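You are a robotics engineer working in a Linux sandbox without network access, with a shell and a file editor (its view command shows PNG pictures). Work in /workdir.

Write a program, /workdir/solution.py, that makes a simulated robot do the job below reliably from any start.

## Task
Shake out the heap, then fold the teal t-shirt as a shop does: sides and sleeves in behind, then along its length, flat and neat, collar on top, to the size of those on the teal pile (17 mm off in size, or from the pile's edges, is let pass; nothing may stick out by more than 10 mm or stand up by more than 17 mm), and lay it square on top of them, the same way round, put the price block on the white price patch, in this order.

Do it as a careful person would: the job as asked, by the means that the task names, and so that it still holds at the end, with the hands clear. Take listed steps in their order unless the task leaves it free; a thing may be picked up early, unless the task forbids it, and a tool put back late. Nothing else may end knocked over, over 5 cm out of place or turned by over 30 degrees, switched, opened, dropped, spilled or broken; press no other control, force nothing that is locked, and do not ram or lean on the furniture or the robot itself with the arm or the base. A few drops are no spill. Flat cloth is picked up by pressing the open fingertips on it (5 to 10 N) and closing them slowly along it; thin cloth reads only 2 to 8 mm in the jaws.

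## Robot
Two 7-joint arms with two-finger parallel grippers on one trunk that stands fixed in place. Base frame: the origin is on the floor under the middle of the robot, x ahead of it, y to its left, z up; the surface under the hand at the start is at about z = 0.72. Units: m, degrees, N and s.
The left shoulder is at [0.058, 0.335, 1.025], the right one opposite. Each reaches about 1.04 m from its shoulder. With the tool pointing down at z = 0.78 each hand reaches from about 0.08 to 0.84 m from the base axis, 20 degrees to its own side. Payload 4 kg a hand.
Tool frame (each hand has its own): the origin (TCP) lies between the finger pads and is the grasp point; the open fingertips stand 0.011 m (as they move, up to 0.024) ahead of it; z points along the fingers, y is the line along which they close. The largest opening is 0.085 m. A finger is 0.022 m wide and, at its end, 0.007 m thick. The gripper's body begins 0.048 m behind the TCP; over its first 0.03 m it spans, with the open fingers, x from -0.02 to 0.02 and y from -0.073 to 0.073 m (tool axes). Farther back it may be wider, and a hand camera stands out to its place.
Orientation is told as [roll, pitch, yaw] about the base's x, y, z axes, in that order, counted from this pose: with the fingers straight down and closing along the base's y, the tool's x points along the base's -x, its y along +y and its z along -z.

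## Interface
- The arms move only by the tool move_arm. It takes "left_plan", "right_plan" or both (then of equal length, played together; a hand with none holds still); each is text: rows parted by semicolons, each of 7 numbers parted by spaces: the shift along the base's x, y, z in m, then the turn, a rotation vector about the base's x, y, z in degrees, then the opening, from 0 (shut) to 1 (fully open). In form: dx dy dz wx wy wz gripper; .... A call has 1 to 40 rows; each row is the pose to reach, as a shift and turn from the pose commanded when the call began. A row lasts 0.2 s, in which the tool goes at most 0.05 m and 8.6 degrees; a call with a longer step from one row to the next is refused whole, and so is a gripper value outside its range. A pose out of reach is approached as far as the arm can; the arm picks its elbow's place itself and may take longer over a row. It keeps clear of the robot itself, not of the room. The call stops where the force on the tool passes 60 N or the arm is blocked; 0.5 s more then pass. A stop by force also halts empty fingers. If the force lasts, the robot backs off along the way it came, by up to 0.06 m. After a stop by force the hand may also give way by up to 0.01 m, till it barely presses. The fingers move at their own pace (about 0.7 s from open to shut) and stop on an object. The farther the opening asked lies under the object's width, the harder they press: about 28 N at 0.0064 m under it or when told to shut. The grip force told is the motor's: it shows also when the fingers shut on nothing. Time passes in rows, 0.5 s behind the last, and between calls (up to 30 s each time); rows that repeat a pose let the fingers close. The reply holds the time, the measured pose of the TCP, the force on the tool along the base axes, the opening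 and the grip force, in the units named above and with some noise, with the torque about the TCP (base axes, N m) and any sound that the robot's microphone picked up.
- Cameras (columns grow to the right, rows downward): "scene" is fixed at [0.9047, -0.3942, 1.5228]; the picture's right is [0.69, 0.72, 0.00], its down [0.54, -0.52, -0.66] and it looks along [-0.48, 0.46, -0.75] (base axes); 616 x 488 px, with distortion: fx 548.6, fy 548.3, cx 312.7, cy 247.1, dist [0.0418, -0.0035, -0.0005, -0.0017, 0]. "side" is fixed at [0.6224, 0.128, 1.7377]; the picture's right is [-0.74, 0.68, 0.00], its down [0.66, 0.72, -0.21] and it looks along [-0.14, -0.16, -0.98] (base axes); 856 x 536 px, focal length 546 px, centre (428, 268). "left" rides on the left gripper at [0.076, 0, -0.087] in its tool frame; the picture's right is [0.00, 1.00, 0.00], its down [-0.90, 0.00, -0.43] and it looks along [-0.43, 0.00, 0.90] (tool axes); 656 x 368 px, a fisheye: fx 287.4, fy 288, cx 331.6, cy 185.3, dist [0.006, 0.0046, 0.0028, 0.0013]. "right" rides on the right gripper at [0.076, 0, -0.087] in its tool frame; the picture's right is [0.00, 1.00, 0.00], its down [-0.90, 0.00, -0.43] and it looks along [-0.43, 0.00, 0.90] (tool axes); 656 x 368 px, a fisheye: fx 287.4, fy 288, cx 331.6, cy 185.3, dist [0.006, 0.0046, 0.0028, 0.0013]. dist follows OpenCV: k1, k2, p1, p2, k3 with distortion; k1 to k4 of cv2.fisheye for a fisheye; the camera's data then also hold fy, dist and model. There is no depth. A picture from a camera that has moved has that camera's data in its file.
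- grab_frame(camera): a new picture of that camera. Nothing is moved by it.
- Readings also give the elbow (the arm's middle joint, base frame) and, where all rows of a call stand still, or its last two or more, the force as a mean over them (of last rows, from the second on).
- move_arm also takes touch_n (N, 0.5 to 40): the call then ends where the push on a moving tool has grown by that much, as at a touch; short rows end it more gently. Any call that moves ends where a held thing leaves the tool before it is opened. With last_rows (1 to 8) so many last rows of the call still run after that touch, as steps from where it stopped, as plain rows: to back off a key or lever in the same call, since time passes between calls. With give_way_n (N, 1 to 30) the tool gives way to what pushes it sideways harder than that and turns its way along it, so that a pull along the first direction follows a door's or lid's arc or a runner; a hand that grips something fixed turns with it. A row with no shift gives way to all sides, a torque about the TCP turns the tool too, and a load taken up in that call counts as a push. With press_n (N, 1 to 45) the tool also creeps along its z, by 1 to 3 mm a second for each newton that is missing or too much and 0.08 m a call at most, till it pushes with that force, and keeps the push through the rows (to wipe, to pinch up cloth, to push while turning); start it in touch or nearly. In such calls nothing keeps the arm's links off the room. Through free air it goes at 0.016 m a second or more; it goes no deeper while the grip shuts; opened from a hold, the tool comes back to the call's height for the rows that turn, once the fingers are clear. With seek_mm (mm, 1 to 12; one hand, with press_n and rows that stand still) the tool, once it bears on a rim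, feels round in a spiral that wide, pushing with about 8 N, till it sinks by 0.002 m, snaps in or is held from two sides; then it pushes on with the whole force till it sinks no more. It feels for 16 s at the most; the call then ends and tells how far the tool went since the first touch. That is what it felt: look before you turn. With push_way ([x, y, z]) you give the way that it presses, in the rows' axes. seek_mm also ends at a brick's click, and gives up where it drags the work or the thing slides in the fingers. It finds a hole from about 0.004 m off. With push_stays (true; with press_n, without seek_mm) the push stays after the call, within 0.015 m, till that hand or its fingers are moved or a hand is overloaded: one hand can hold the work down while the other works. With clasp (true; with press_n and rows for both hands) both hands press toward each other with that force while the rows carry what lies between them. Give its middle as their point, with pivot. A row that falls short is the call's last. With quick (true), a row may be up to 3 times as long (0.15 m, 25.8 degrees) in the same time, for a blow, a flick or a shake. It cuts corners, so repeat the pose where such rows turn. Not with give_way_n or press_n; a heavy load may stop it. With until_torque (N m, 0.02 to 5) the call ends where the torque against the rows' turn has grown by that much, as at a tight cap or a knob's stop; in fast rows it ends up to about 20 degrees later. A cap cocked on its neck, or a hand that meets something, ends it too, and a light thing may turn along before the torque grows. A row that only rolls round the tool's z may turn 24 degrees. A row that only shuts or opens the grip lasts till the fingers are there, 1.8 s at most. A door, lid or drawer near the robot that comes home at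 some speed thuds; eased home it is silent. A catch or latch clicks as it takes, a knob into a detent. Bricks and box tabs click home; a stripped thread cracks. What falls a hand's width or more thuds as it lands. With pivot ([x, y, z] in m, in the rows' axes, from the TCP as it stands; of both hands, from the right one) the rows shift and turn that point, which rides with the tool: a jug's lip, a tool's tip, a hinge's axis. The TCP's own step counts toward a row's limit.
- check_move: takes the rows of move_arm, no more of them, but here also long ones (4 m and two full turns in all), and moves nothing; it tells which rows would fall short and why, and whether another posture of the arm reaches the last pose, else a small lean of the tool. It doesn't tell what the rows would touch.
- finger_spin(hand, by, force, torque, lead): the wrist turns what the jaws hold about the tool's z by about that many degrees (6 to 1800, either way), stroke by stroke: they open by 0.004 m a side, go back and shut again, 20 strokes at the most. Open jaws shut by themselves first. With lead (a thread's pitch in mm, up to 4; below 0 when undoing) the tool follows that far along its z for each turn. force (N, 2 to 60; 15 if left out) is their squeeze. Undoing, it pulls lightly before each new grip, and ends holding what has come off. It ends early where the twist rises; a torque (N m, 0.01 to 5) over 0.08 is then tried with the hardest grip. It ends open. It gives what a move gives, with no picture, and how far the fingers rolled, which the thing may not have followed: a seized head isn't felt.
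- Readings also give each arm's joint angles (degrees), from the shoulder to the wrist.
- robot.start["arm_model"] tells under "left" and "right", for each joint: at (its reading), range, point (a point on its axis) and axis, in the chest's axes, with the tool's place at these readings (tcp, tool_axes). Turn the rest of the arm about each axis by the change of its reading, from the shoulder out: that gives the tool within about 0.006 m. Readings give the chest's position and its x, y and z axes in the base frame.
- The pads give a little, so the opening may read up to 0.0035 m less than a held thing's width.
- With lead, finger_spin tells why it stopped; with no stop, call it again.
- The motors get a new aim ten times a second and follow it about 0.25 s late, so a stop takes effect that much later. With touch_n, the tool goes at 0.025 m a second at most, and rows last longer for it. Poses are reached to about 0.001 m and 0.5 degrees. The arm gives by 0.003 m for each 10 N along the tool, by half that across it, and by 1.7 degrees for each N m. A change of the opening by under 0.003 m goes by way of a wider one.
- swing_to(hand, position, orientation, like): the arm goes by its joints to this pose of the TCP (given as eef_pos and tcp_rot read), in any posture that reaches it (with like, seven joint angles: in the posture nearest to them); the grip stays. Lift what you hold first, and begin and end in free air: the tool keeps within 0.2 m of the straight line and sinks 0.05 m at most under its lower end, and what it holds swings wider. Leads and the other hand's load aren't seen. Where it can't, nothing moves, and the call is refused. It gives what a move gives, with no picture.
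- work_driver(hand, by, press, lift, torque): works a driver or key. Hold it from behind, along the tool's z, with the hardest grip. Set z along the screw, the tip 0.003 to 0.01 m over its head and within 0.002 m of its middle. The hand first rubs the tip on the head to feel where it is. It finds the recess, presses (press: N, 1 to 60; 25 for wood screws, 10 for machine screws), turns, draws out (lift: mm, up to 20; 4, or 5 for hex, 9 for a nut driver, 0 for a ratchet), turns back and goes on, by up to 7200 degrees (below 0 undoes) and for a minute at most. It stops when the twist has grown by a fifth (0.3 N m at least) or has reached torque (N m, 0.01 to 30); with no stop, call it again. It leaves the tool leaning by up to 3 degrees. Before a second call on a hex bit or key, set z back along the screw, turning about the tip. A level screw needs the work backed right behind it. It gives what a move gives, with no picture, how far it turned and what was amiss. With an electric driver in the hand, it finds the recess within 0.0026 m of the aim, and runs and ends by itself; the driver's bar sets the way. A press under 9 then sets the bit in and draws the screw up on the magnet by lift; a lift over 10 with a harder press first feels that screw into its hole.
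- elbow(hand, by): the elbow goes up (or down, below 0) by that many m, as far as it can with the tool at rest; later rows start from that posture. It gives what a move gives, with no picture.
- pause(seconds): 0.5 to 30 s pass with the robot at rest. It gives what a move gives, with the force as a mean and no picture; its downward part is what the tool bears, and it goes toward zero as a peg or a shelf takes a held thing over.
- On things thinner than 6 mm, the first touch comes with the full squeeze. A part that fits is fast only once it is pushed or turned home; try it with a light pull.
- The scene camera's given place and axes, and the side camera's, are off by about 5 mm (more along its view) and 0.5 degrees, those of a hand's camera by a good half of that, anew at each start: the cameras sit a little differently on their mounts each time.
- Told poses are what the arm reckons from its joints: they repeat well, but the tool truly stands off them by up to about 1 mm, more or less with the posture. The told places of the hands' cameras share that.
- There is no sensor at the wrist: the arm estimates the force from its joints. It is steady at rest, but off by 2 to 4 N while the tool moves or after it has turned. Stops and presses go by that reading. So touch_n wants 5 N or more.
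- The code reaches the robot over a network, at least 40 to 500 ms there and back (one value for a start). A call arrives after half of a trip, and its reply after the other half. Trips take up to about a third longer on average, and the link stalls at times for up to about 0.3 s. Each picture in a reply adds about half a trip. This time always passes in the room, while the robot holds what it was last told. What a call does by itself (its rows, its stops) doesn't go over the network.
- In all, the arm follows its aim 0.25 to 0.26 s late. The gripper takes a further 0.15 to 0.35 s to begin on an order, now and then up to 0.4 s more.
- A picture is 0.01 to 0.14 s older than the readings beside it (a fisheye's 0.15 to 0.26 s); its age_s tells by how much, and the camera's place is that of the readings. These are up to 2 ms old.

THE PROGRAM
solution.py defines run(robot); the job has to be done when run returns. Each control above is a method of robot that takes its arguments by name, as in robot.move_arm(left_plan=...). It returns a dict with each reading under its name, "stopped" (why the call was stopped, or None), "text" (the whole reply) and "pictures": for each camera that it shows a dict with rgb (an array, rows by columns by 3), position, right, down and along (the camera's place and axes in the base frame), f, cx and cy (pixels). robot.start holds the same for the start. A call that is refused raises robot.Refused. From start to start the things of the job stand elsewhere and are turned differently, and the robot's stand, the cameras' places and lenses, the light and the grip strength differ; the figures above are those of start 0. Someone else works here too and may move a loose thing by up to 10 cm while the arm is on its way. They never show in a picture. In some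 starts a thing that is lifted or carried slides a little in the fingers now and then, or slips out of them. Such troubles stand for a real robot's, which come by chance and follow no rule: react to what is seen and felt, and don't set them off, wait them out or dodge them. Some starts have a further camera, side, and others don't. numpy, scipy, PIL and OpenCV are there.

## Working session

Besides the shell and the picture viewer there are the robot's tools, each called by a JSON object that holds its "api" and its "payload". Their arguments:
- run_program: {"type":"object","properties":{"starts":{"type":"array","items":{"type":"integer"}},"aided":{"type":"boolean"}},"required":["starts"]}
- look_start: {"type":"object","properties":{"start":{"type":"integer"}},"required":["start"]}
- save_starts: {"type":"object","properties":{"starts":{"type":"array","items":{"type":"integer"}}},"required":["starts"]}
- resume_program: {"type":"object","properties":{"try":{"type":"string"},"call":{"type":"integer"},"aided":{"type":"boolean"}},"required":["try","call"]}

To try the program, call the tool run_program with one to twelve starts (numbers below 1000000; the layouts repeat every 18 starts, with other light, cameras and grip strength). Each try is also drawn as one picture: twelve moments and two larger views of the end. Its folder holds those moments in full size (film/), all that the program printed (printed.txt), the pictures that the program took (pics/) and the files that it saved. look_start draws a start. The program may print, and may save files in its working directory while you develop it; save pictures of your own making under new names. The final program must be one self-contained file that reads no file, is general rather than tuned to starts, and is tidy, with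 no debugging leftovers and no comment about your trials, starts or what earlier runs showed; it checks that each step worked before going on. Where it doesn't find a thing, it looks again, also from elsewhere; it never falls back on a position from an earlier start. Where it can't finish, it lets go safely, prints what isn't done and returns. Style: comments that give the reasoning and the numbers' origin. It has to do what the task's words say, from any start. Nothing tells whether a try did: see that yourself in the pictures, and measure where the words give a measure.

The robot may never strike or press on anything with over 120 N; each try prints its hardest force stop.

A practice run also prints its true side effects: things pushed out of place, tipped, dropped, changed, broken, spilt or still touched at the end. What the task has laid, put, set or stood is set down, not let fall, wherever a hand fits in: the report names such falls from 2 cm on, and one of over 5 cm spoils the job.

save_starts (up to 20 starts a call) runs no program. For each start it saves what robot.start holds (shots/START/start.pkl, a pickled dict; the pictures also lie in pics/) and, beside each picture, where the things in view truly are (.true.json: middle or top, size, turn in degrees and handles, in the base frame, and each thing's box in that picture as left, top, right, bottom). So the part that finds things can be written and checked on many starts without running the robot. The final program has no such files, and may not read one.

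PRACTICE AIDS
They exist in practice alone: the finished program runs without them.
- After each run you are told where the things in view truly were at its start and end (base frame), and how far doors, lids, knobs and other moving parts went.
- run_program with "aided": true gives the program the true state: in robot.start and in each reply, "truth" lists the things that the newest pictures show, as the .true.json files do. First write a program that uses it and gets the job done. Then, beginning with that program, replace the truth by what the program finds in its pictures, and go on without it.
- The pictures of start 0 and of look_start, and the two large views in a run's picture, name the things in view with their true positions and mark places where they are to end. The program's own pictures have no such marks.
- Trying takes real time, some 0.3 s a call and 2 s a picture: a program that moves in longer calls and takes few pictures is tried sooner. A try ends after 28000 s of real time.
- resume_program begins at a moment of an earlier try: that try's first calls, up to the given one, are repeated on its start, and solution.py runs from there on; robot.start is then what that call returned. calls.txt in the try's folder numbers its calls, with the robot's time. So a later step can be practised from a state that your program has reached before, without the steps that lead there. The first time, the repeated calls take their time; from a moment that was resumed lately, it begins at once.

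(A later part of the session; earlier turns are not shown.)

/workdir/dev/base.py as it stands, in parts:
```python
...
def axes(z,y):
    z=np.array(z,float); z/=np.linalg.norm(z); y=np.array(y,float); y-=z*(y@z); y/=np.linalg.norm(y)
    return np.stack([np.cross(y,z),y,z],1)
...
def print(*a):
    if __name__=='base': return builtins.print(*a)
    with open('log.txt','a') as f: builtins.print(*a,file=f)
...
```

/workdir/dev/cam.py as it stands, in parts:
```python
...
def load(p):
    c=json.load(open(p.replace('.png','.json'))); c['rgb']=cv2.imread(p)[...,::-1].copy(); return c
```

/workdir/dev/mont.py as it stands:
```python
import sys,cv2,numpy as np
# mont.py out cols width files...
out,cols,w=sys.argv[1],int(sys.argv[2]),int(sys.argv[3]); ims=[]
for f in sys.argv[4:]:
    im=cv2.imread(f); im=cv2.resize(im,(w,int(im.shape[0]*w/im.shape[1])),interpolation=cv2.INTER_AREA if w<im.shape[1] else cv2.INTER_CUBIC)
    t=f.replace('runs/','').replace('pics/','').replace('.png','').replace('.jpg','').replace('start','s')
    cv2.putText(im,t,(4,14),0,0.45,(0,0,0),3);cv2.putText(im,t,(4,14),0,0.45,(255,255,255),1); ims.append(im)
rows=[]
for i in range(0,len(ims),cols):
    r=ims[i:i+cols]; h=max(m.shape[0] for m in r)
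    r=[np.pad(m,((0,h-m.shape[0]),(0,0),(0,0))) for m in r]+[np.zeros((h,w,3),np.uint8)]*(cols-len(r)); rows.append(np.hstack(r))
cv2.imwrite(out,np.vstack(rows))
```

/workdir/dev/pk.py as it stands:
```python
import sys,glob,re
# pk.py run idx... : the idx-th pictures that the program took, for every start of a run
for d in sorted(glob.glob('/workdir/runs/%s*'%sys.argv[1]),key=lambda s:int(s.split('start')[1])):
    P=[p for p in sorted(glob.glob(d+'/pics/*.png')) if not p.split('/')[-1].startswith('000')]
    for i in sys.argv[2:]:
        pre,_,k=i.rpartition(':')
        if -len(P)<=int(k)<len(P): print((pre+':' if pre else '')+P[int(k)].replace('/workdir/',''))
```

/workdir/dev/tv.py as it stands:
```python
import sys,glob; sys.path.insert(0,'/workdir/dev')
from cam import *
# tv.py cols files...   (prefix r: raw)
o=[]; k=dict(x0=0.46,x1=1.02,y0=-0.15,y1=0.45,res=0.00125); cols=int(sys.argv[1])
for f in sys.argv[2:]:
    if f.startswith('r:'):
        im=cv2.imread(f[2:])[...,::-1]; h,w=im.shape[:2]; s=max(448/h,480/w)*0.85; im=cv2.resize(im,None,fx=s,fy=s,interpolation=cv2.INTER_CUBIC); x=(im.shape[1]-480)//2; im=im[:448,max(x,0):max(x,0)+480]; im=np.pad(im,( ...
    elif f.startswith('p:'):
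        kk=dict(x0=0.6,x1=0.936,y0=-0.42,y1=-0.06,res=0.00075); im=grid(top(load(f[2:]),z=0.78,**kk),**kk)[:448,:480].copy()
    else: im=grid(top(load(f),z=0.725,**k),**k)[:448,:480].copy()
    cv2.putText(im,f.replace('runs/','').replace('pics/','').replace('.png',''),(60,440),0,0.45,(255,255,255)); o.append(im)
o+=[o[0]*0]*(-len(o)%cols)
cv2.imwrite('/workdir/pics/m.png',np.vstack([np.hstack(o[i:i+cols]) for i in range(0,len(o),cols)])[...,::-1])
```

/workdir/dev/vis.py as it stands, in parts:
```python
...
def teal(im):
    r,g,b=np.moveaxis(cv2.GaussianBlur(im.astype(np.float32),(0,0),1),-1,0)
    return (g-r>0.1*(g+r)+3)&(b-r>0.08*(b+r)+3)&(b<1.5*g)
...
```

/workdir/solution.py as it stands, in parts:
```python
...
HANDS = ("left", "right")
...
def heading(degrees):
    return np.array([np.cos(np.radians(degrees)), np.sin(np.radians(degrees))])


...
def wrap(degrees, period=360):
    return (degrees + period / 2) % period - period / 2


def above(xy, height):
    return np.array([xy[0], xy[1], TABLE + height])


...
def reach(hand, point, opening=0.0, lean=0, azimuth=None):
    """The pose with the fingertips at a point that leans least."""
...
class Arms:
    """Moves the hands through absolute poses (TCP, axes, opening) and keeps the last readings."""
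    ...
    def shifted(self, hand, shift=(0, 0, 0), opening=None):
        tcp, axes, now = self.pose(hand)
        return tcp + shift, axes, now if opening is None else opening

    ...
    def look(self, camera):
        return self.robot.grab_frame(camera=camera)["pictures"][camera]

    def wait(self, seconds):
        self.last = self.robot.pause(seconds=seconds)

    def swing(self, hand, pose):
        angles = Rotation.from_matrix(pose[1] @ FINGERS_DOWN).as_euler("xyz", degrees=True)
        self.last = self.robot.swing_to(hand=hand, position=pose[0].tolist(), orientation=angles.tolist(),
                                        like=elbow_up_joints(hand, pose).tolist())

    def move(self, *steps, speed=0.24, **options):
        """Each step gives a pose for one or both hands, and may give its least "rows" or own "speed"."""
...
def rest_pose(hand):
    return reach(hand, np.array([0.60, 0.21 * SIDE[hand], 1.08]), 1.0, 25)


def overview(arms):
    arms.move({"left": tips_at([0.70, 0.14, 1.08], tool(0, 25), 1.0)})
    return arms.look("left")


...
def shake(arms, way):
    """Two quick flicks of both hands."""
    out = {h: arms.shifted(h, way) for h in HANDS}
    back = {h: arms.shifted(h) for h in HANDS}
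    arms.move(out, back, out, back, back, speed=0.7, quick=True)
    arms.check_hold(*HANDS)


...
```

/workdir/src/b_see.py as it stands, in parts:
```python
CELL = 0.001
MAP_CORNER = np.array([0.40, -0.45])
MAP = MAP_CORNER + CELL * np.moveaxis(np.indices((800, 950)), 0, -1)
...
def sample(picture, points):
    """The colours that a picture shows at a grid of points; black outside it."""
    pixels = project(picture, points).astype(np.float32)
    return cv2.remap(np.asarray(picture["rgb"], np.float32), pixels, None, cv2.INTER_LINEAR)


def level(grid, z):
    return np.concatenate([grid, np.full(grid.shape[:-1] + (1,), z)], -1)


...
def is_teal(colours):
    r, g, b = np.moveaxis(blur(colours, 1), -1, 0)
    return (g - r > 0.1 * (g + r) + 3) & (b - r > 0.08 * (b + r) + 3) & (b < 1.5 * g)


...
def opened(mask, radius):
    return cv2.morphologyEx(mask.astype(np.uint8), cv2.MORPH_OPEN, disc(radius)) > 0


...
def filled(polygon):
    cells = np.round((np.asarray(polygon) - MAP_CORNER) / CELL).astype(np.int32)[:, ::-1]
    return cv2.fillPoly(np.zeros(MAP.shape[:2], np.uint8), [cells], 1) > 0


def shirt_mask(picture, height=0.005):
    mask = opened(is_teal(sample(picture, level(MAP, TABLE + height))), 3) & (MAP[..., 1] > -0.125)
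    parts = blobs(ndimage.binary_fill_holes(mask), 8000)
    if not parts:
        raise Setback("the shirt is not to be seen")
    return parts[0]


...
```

View /workdir/pics/m.png

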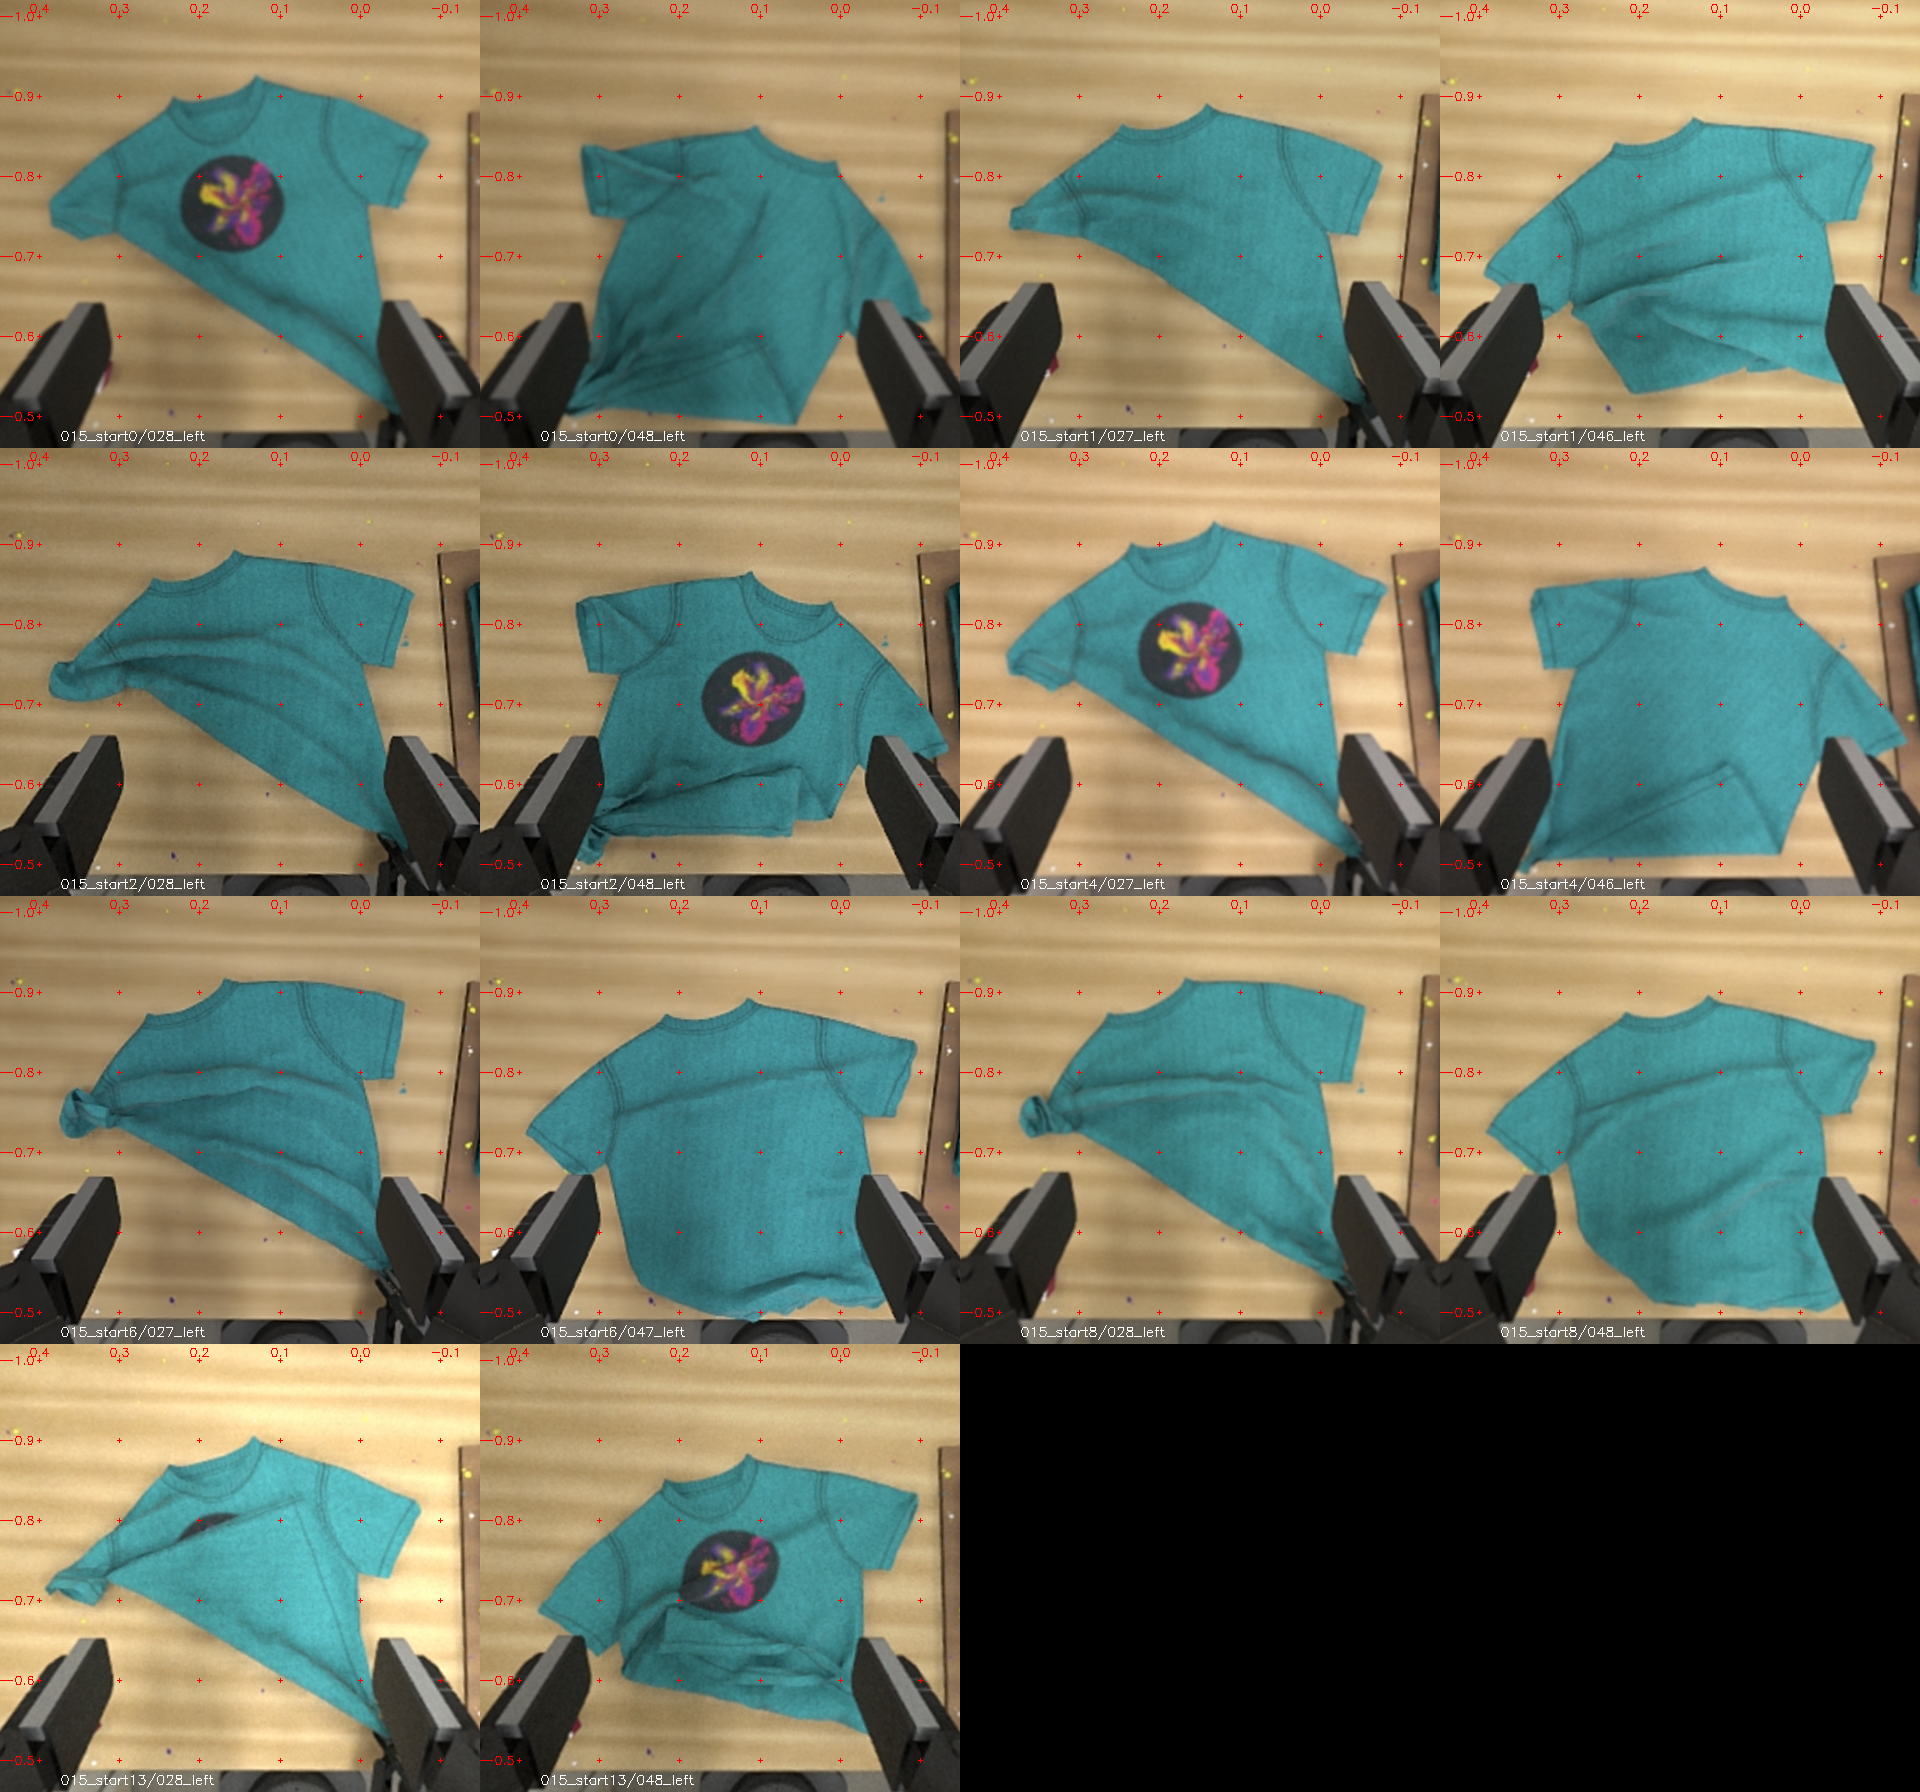

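```bash
cd /workdir; sed 's/@.*//' runs/015_start3/log.txt | sed -n 9,15p | cut -c1-200; for s in 1 2 4 6 8 13; do grep -A1 "^#13" runs/015_start$s/log.txt | sed "s/.*tip (//; s/'neck.*//" | tr '\n' ' '; grep "^#14" runs/015_start$s/log.txt | grep -o "r \[.*g[0-9]*" ; done; python3 dev/mont.py pics/m.png 4 490 $(python3 dev/pk.py 015_start[03] 1 2 3) $(python3 dev/pk.py 015_start[06] 5 6 7 8 9)
cat > dev/x1.py <<'EOF'
def main(robot):
    arms = Arms(robot); arms.opening={h:0.0 for h in HANDS}
    if robot.start['t']<1:
        for hand in HANDS: arms.swing(hand, rest_pose(hand))
    def S(xh,yh,zh,dx,dy,dz,lr=50,ll=45):
        return {'left':reach('left',above((xh+dx,yh+dy),zh+dz),0,ll),'right':reach('right',above((xh,yh),zh),0,lr)}
    arms.move(S(0.54,-0.12,0.2,0.32,-0.04,0.07), S(0.52,0.0,0.42,0.32,0,0.09))
    arms.look('scene')
    shake(arms,np.array([0,0.09,0])); arms.wait(1); arms.look('scene')
    arms.move(S(0.52,0.0,0.42,0.30,0,0.15)); shake(arms,np.array([0,0.09,0])); arms.wait(1); arms.look('scene')
    arms.move(S(0.5,0.38,0.42,0.32,0,0.10,85)); arms.look('scene')
    arms.move(S(0.5,0.37,0.35,0.32,0,0.10,85),S(0.54,0.0,0.04,0.315,-0.08,0.02,30,30),S(0.54,-0.03,0.02,0.31,-0.085,0,30,30))
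    arms.move({"left": arms.shifted("left", opening=0.4)}, {"left": arms.shifted("left", (0, -0.02, 0), 0.4)},{"left": arms.shifted("left", (0, -0.02, 0.15), 0.4)})
    overview(arms)
EOF
cat src/[a-c]_*.py dev/x1.py src/z_dev.py > solution.py; python3 dev/mock.py
```

```text
#9 look right take_lowest_tip ([[0.743, 0.173, 1.102], [0.793, 0.033, 0.939], [0.785, 0.15, 0.967], [0.763, 0.122, 1.402]], 'neck', [0.837, 0.098, 1.194], 'top', 1.434, 'open', 0.13)
#10 move_ take_lowest_tip real 190 t 33.1  | l [0.745, 0.124, 1.43] w2.4 g21 F[4, -2, 3] | r [0.684, -0.104, 0.882] w59.6 g0 F[-3, -5, -1] 
#11 look right take_lowest_tip ([[0.746, 0.175, 1.102], [0.784, 0.034, 0.938], [0.785, 0.15, 0.966], [0.763, 0.122, 1.402]], 'neck', [0.834, 0.095, 1.193], 'top', 1.434, 'open', 0.13)
#12 move_ take_lowest_tip real 217 t 35.5  | l [0.745, 0.125, 1.43] w2.4 g21 F[3, -1, 1] | r [0.645, -0.024, 0.883] w59.6 g0 F[-3, -4, 0] 
#13 look right take_lowest_tip ([[0.762, 0.18, 1.102], [0.76, 0.038, 0.938], [0.794, 0.147, 0.967], [0.764, 0.124, 1.402]], 'neck', [0.828, 0.081, 1.194], 'top', 1.434, 'open', 0.13)
tip [0.827 0.069 0.94 ]
#14 move_ take_lowest_tip real 303 t 43.7  | l [0.745, 0.125, 1.43] w2.4 g21 F[2, -3, 3] | r [0.826, 0.069, 0.948] w0.0 g1 F[-2, -3, 1] 
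[[0.743, 0.152, 0.91], [0.787, 0.063, 1.058], [0.767, 0.137, 1.413], [0.733, 0.089, 0.963]],  tip [0.759 0.149 0.926] r [0.759, 0.149, 0.934] w2.8 g9
[[0.761, 0.16, 0.933], [0.824, 0.075, 1.092], [0.758, 0.13, 1.407], [0.737, 0.096, 0.979]],  tip [0.763 0.166 0.94 ] r [0.764, 0.166, 0.948] w4.4 g3
[[0.777, 0.177, 1.092], [0.739, 0.054, 0.926], [0.793, 0.147, 0.953], [0.761, 0.134, 1.406]],  tip [0.754 0.065 0.938] r [0.754, 0.065, 0.945] w2.3 g4
[[0.83, 0.1, 0.943], [0.706, 0.108, 1.104], [0.767, 0.117, 1.413], [0.781, 0.164, 0.964]],  tip [0.817 0.089 0.951] r [0.817, 0.089, 0.96] w3.2 g7
[[0.83, 0.095, 0.95], [0.725, 0.13, 1.109], [0.767, 0.115, 1.415], [0.791, 0.158, 0.969]],  tip [0.823 0.086 0.956] r [0.822, 0.087, 0.965] w2.4 g34
[[0.729, 0.062, 1.086], [0.806, 0.152, 0.917], [0.751, 0.109, 0.93], [0.749, 0.123, 1.399]],  tip [0.798 0.13  0.928] r [0.799, 0.129, 0.936] w2.9 g14
call 12 ['<module>:54', 'main:404'] rows 8 {'right jump': -20.246} {'left': [-4, 34, 1, 37, -1, 63, 1], 'right': [77, 39, 30, 90, 14, -33, -30]}
mock ok, t 29.599999999999998 calls 17 3:0.0/0.0 15:0.4/0.0 16:1.0/0.0
```

View /workdir/pics/m.png

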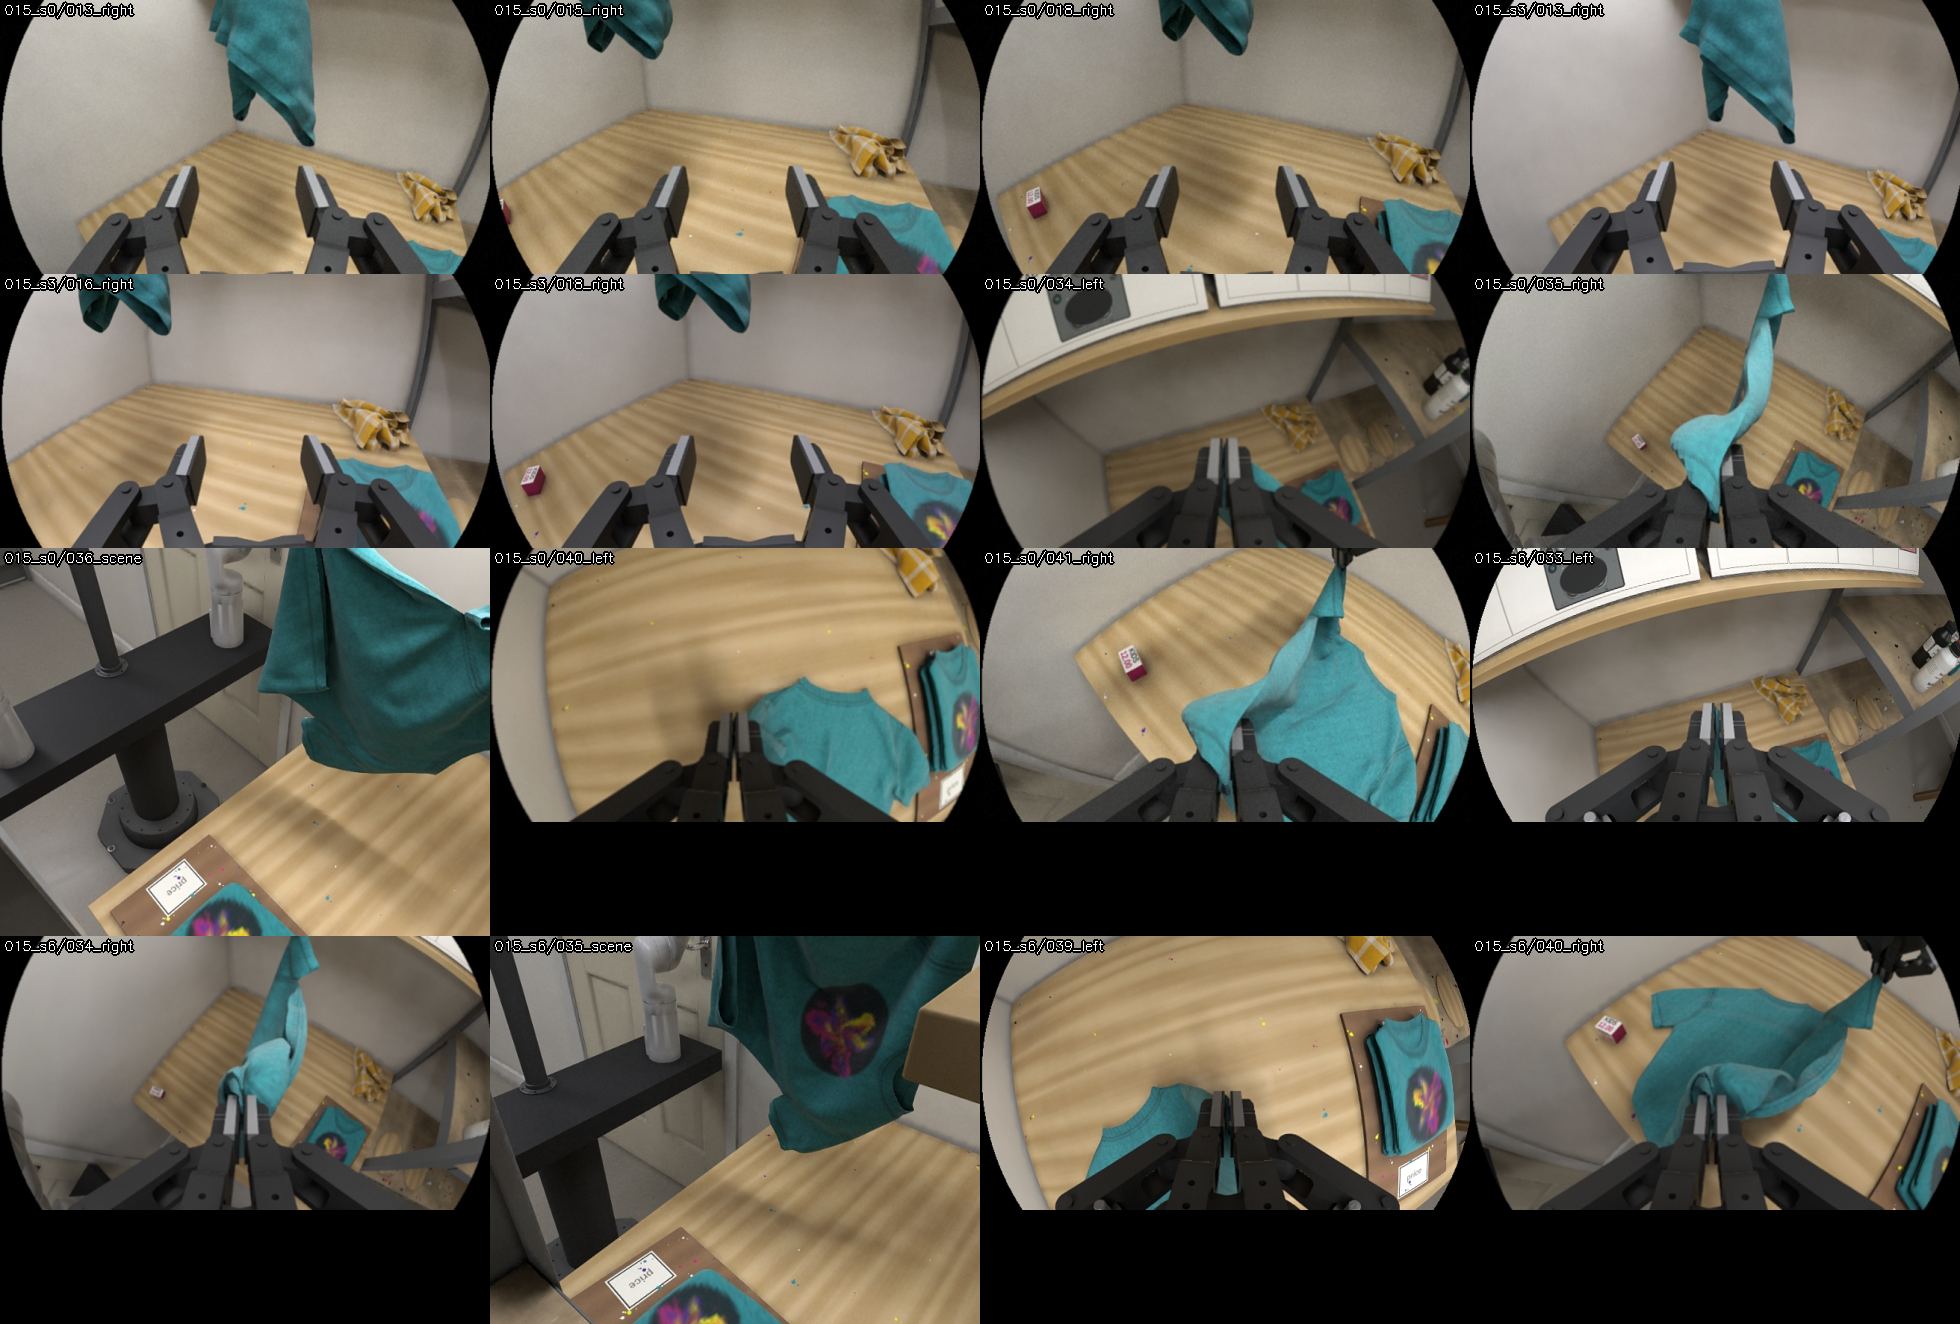

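{"api": "resume_program", "payload": {"try": "runs/015_start0", "call": 21, "aided": true}}

```text
start 0: the program ran to its end; ended at 87 s after 15 calls; force stops 0; side effects: mk tee is still touched; picture: runs/016_start0/film.png
truly, at the start (base frame, m): teal t-shirt middle [0.745, 0.146, 0.752], its own corners (two of the hem, then the upper outer ends) [[0.666, 0.141, 0.721], [0.738, 0.151, 0.721], [0.794, 0.048, 0.721], [0.69, 0.223, 0.721]], the middle of its top edge [0.829, 0.124, 0.725], 20% lying open; price block middle [0.563, 0.337, 0.735], turned -105.0 degrees; white price patch top [0.568, -0.25, 0.729], turned -90.0 degrees; market board middle [0.703, -0.251, 0.724], turned -90.0 degrees; folded teal t-shirt middle [0.751, -0.254, 0.76], turned -89.0 degrees; folded teal t-shirt middle [0.749, -0.251, 0.739], turned -92.0 degrees
truly, at the end (base frame, m): teal t-shirt middle [0.704, 0.099, 0.728], its own corners (two of the hem, then the upper outer ends) [[0.579, 0.18, 0.722], [0.52, -0.042, 0.78], [0.852, -0.118, 0.73], [0.756, 0.355, 0.725]], the middle of its top edge [0.89, 0.133, 0.722], 85% lying open; price block middle [0.563, 0.337, 0.735], turned -105.0 degrees; white price patch top [0.568, -0.25, 0.729], turned -90.0 degrees; market board middle [0.703, -0.251, 0.724], turned -90.0 degrees; folded teal t-shirt middle [0.749, -0.251, 0.739], turned -92.0 degrees; folded teal t-shirt middle [0.749, -0.256, 0.76], turned -89.0 degrees
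```

```bash
cd /workdir; sed 's/@.*//' runs/016_start0/log.txt | cut -c1-200; python3 dev/tv.py 3 $(python3 dev/pk.py 016 r:-5 r:-4 r:-3 r:-2 -1)
```

```text
#1 move_  real 420 t 63.1  | l [0.827, 0.005, 1.252] w2.1 g28 F[-3, 3, -4] | r [0.511, -0.006, 1.164] w1.7 g28 F[-1, -2, 0] 
#2 look scene  ([[0.573, -0.046, 0.936], [0.491, -0.021, 1.171], [0.849, -0.004, 1.231], [0.726, 0.049, 0.773]], 'neck', [0.869, 0.022, 0.98], 'top', 1.241, 'open', 0.16)
#3 move_ shake real 455 t 66.2  | l [0.828, 0.006, 1.252] w2.1 g28 F[-3, 4, -3] | r [0.511, -0.007, 1.163] w1.7 g28 F[-1, -1, 0] 
#4 pause  real 473 t 67.8  | l [0.828, 0.006, 1.252] w2.1 g28 F[-3, 3, -3] | r [0.511, -0.006, 1.164] w1.7 g28 F[-2, -1, 0] 
#5 look scene  ([[0.576, -0.034, 0.932], [0.491, -0.022, 1.171], [0.85, -0.003, 1.23], [0.73, 0.03, 0.764]], 'neck', [0.871, 0.011, 0.978], 'top', 1.241, 'open', 0.13)
#6 move_  real 488 t 69.1  | l [0.806, 0.006, 1.311] w2.1 g28 F[-1, 4, -5] | r [0.511, -0.007, 1.164] w1.7 g28 F[-2, -2, 0] 
#7 move_ shake real 520 t 71.7  | l [0.806, 0.006, 1.312] w2.1 g28 F[-2, 4, -4] | r [0.511, -0.006, 1.163] w1.7 g28 F[-1, 0, 0] 
#8 pause  real 538 t 73.4  | l [0.806, 0.006, 1.311] w2.1 g28 F[-2, 4, -4] | r [0.51, -0.007, 1.163] w1.7 g28 F[-2, -1, 0] 
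#9 look scene  ([[0.552, -0.049, 0.933], [0.491, -0.022, 1.171], [0.829, -0.004, 1.291], [0.785, 0.026, 0.81]], 'neck', [0.884, -0.017, 1.043], 'top', 1.301, 'open', 0.13)
#10 move_  real 570 t 76.6  | l [0.81, 0.378, 1.265] w1.7 g28 F[-2, 3, -5] | r [0.488, 0.361, 1.153] w1.7 g28 F[1, -3, 1] 
#11 look scene  ([[0.558, 0.37, 0.939], [0.476, 0.34, 1.145], [0.828, 0.379, 1.237], [0.694, 0.351, 0.779]], 'neck', [0.833, 0.375, 0.99], 'top', 1.251, 'open', 0.13)
#12 move_  real 615 t 81.7  | l [0.843, -0.11, 0.764] w1.7 g28 F[-2, 2, -5] | r [0.538, -0.031, 0.766] w1.7 g28 F[-2, -1, 0] 
#13 move_  real 638 t 84.2  | l [0.843, -0.129, 0.914] w33.6 g0 F[-1, 3, -4] | r [0.538, -0.031, 0.766] w1.7 g28 F[-2, -2, 0] 
#14 move_ overview real 662 t 87.2  | l [0.706, 0.139, 1.094] w85.3 g0 F[-1, 3, -3] | r [0.538, -0.031, 0.766] w1.7 g28 F[-1, 0, 0] 
#15 look left overview ([[0.579, 0.18, 0.722], [0.52, -0.042, 0.78], [0.852, -0.118, 0.73], [0.756, 0.355, 0.725]], 'neck', [0.89, 0.133, 0.722], 'top', 0.804, 'open', 0.85)
```

View /workdir/pics/m.png

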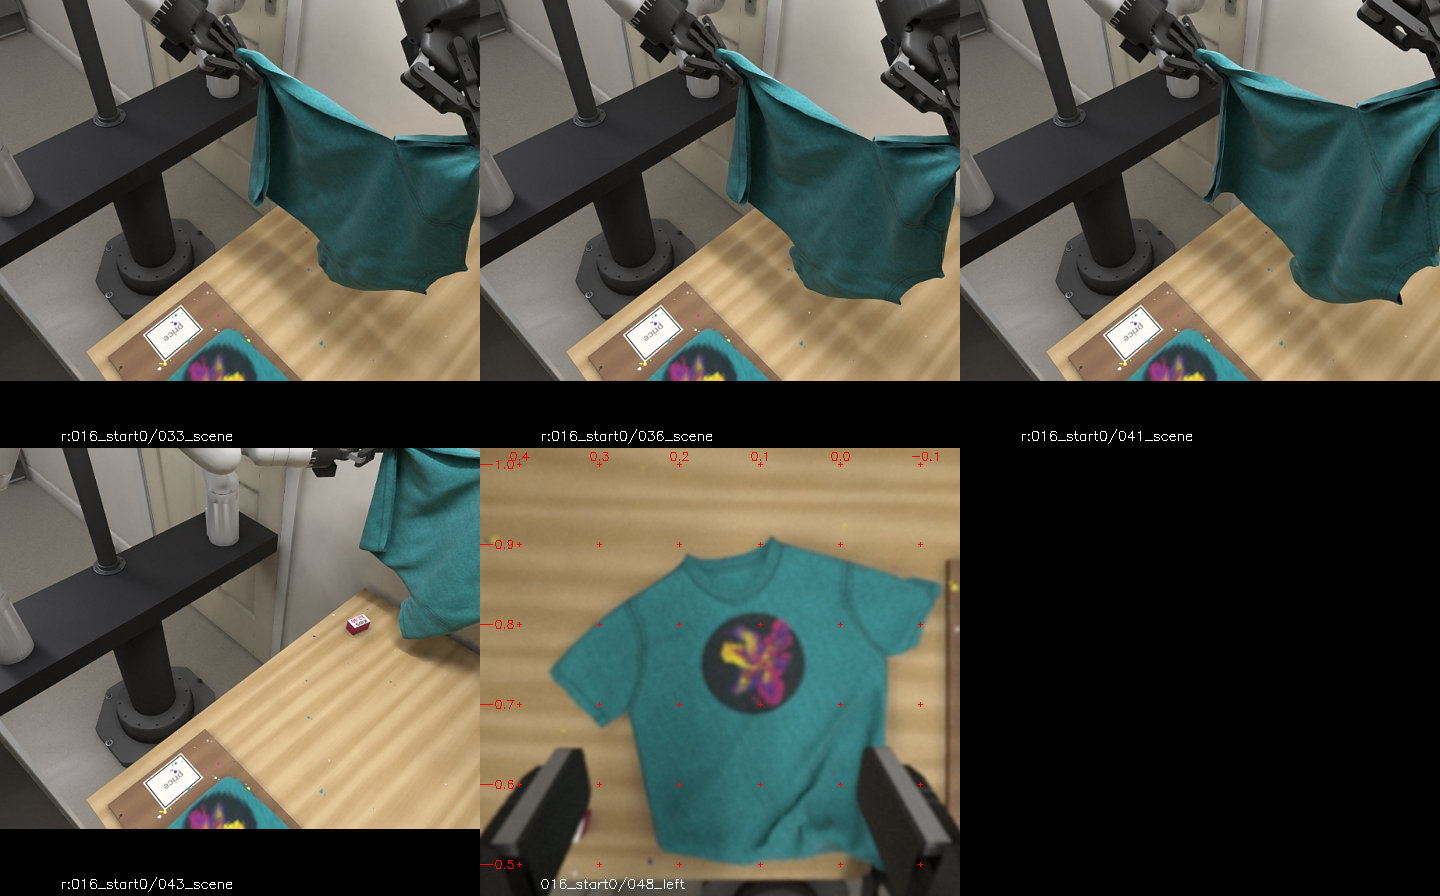

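```bash
cd /workdir; cat >> src/b_see.py <<'EOF'
# Half of the flat shirt's outline, as (from the hem, from the middle line), measured in pictures.
HALF_SHIRT = np.array([(0.0, 0.0), (0.0, 0.157), (0.23, 0.154), (0.219, 0.198), (0.298, 0.247),
                       (0.373, 0.137), (0.403, 0.062), (0.415, 0.052), (0.402, 0.028), (0.399, 0.0)])
SHIRT = np.vstack([HALF_SHIRT, HALF_SHIRT[-2:0:-1] * [1, -1]])
SHIRT_LENGTH = 0.415
PRINT_PLACE = np.array([0.266, 0.0])


def along_polygon(corners, step=0.005):
    return np.vstack([np.linspace(a, b, int(np.linalg.norm(b - a) / step) + 1, endpoint=False)
                      for a, b in zip(corners, np.roll(corners, -1, 0))])


class Frame:
    """A place and a heading on the table: coordinates are (ahead, to the left)."""

    def __init__(self, origin, angle):
        self.origin, self.angle = np.asarray(origin, float), wrap(angle)
        self.axes = np.array([heading(angle), heading(angle + 90)])

    def world(self, local):
        return self.origin + np.asarray(local) @ self.axes

    def local(self, world):
        return (np.asarray(world) - self.origin) @ self.axes.T


def at_places(field, places):
    return ndimage.map_coordinates(field, np.moveaxis((places - MAP_CORNER) / CELL, -1, 0), order=1, mode="nearest")


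def fit_shirt(mask):
    """Lays the outline of collar, shoulders and sleeves on a mask: its frame, and the share that fits."""
    gap = np.where(mask, ndimage.distance_transform_edt(mask), -ndimage.distance_transform_edt(~mask)) * CELL
    edge = along_polygon(SHIRT)
    edge = edge[edge[:, 0] > 0.12]
    shoulders = edge[:, 0] > 0.365
    weight = np.where(shoulders, 3.0, 1.0)

    def misses(x):
        return at_places(gap, Frame(x[:2], x[2]).world(edge - PRINT_PLACE))

    def cost(miss, scale):
        return np.minimum(np.abs(miss), scale) @ weight

    centres = MAP[::8, ::8][gap[::8, ::8] > min(0.02, gap.max() / 2)]
    guesses = []
    for angle in range(0, 360, 6):
        costs = cost(at_places(gap, centres[:, None] + Frame((0, 0), angle).world(edge - PRINT_PLACE)), 0.02)
        guesses.append((costs.min(), *centres[costs.argmin()], angle))
    fits = [optimize.least_squares(lambda x: misses(x) * np.sqrt(weight), guess[1:], loss="cauchy", f_scale=0.005,
                                   x_scale=[0.01, 0.01, 3], diff_step=1e-3).x for guess in sorted(guesses)[:5]]
    best = min(fits, key=lambda x: cost(misses(x), 0.01))
    frame = Frame(Frame(best[:2], best[2]).world(-PRINT_PLACE), best[2])
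    return frame, np.mean(np.abs(misses(best))[shoulders] < 0.006)


def print_mask(colours, mask):
    """The print: the part of the shirt that is not teal."""
    return opened(~is_teal(colours) & ndimage.binary_erosion(mask, iterations=4), 2)


EOF
cat > dev/tfit.py <<'EOF'
import sys,glob,time; sys.path.insert(0,'/workdir/dev'); sys.path.insert(0,'/workdir')
from cam import load
from solution import *
o=[]
for f in sys.argv[1:]:
    p=load(f); t=time.time(); m=shirt_mask(p); fr,q=fit_shirt(m); col=sample(p,level(MAP,0.725)); pm=print_mask(col,m); T=filled(fr.world(SHIRT))
    print(f,fr.origin.round(3),round(fr.angle,1),'q %.2f'%q,'print',pm.sum(),fr.local(MAP[pm].mean(0)).round(3) if pm.any() else '','iou %.2f'%((T&m).sum()/(T|m).sum()),'%.1fs'%(time.time()-t))
    im=col.astype(np.uint8); im[T&~ndimage.binary_erosion(T,iterations=2)]=(255,0,0); im[m&~ndimage.binary_erosion(m)]=(255,255,255)
    o.append(cv2.resize(im[60:620,290:900][::-1,::-1,::-1],(480,440),interpolation=cv2.INTER_AREA))
o+=[o[0]*0]*(-len(o)%4)
cv2.imwrite('/workdir/pics/m.png',np.vstack([np.hstack(o[i:i+4]) for i in range(0,len(o),4)]))
EOF
cat src/[a-z]_*.py > solution.py; python3 dev/tfit.py $(python3 dev/pk.py 015 0 4 10)
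```

```text
runs/015_start0/pics/006_left.png [ 0.596 -0.145] 57.2 q 0.52 print 192 [0.375 0.073] iou 0.20 0.5s
runs/015_start0/pics/028_left.png [0.507 0.099] 11.1 q 0.83 print 11074 [0.266 0.009] iou 0.70 1.6s
runs/015_start0/pics/048_left.png [0.464 0.233] -25.6 q 0.85 print 0  iou 0.81 2.4s
runs/015_start1/pics/006_left.png [ 0.465 -0.048] 31.5 q 0.46 print 0  iou 0.19 1.2s
runs/015_start1/pics/027_left.png [0.473 0.103] 11.9 q 0.93 print 0  iou 0.58 3.5s
runs/015_start1/pics/046_left.png [0.464 0.056] 17.5 q 1.00 print 0  iou 0.74 2.5s
runs/015_start2/pics/006_left.png [ 0.47  -0.074] 41.0 q 0.48 print 0  iou 0.18 0.5s
runs/015_start2/pics/028_left.png [0.482 0.077] 18.0 q 1.00 print 0  iou 0.60 1.2s
runs/015_start2/pics/048_left.png [0.459 0.204] -20.1 q 1.00 print 10696 [ 0.266 -0.005] iou 0.76 1.2s
runs/015_start3/pics/006_left.png [ 0.599 -0.142] 56.9 q 0.52 print 186 [0.374 0.072] iou 0.21 0.4s
runs/015_start4/pics/006_left.png [ 0.605 -0.144] 58.2 q 0.52 print 205 [0.375 0.071] iou 0.21 0.6s
runs/015_start4/pics/027_left.png [0.509 0.104] 10.8 q 0.85 print 11164 [0.266 0.009] iou 0.70 1.6s
runs/015_start4/pics/046_left.png [0.464 0.21 ] -20.1 q 1.00 print 0  iou 0.83 1.4s
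runs/015_start6/pics/006_left.png [1.033 0.324] -148.3 q 0.44 print 0  iou 0.18 0.4s
runs/015_start6/pics/027_left.png [0.517 0.049] 23.8 q 0.97 print 0  iou 0.62 1.2s
runs/015_start6/pics/047_left.png [0.477 0.092] 10.5 q 1.00 print 0  iou 0.88 2.2s
runs/015_start8/pics/006_left.png [1.026 0.343] -139.4 q 0.49 print 0  iou 0.18 0.5s
runs/015_start8/pics/028_left.png [0.516 0.05 ] 23.7 q 0.96 print 0  iou 0.64 1.5s
runs/015_start8/pics/048_left.png [0.479 0.094] 9.8 q 0.99 print 0  iou 0.86 1.4s
runs/015_start13/pics/006_left.png [0.89 0.42] -123.4 q 0.52 print 140 [0.374 0.073] iou 0.20 0.4s
runs/015_start13/pics/028_left.png [0.484 0.125] 8.3 q 0.55 print 428 [0.318 0.021] iou 0.58 0.9s
runs/015_start13/pics/048_left.png [0.467 0.059] 15.3 q 0.93 print 8858 [0.28  0.006] iou 0.70 1.3s
```

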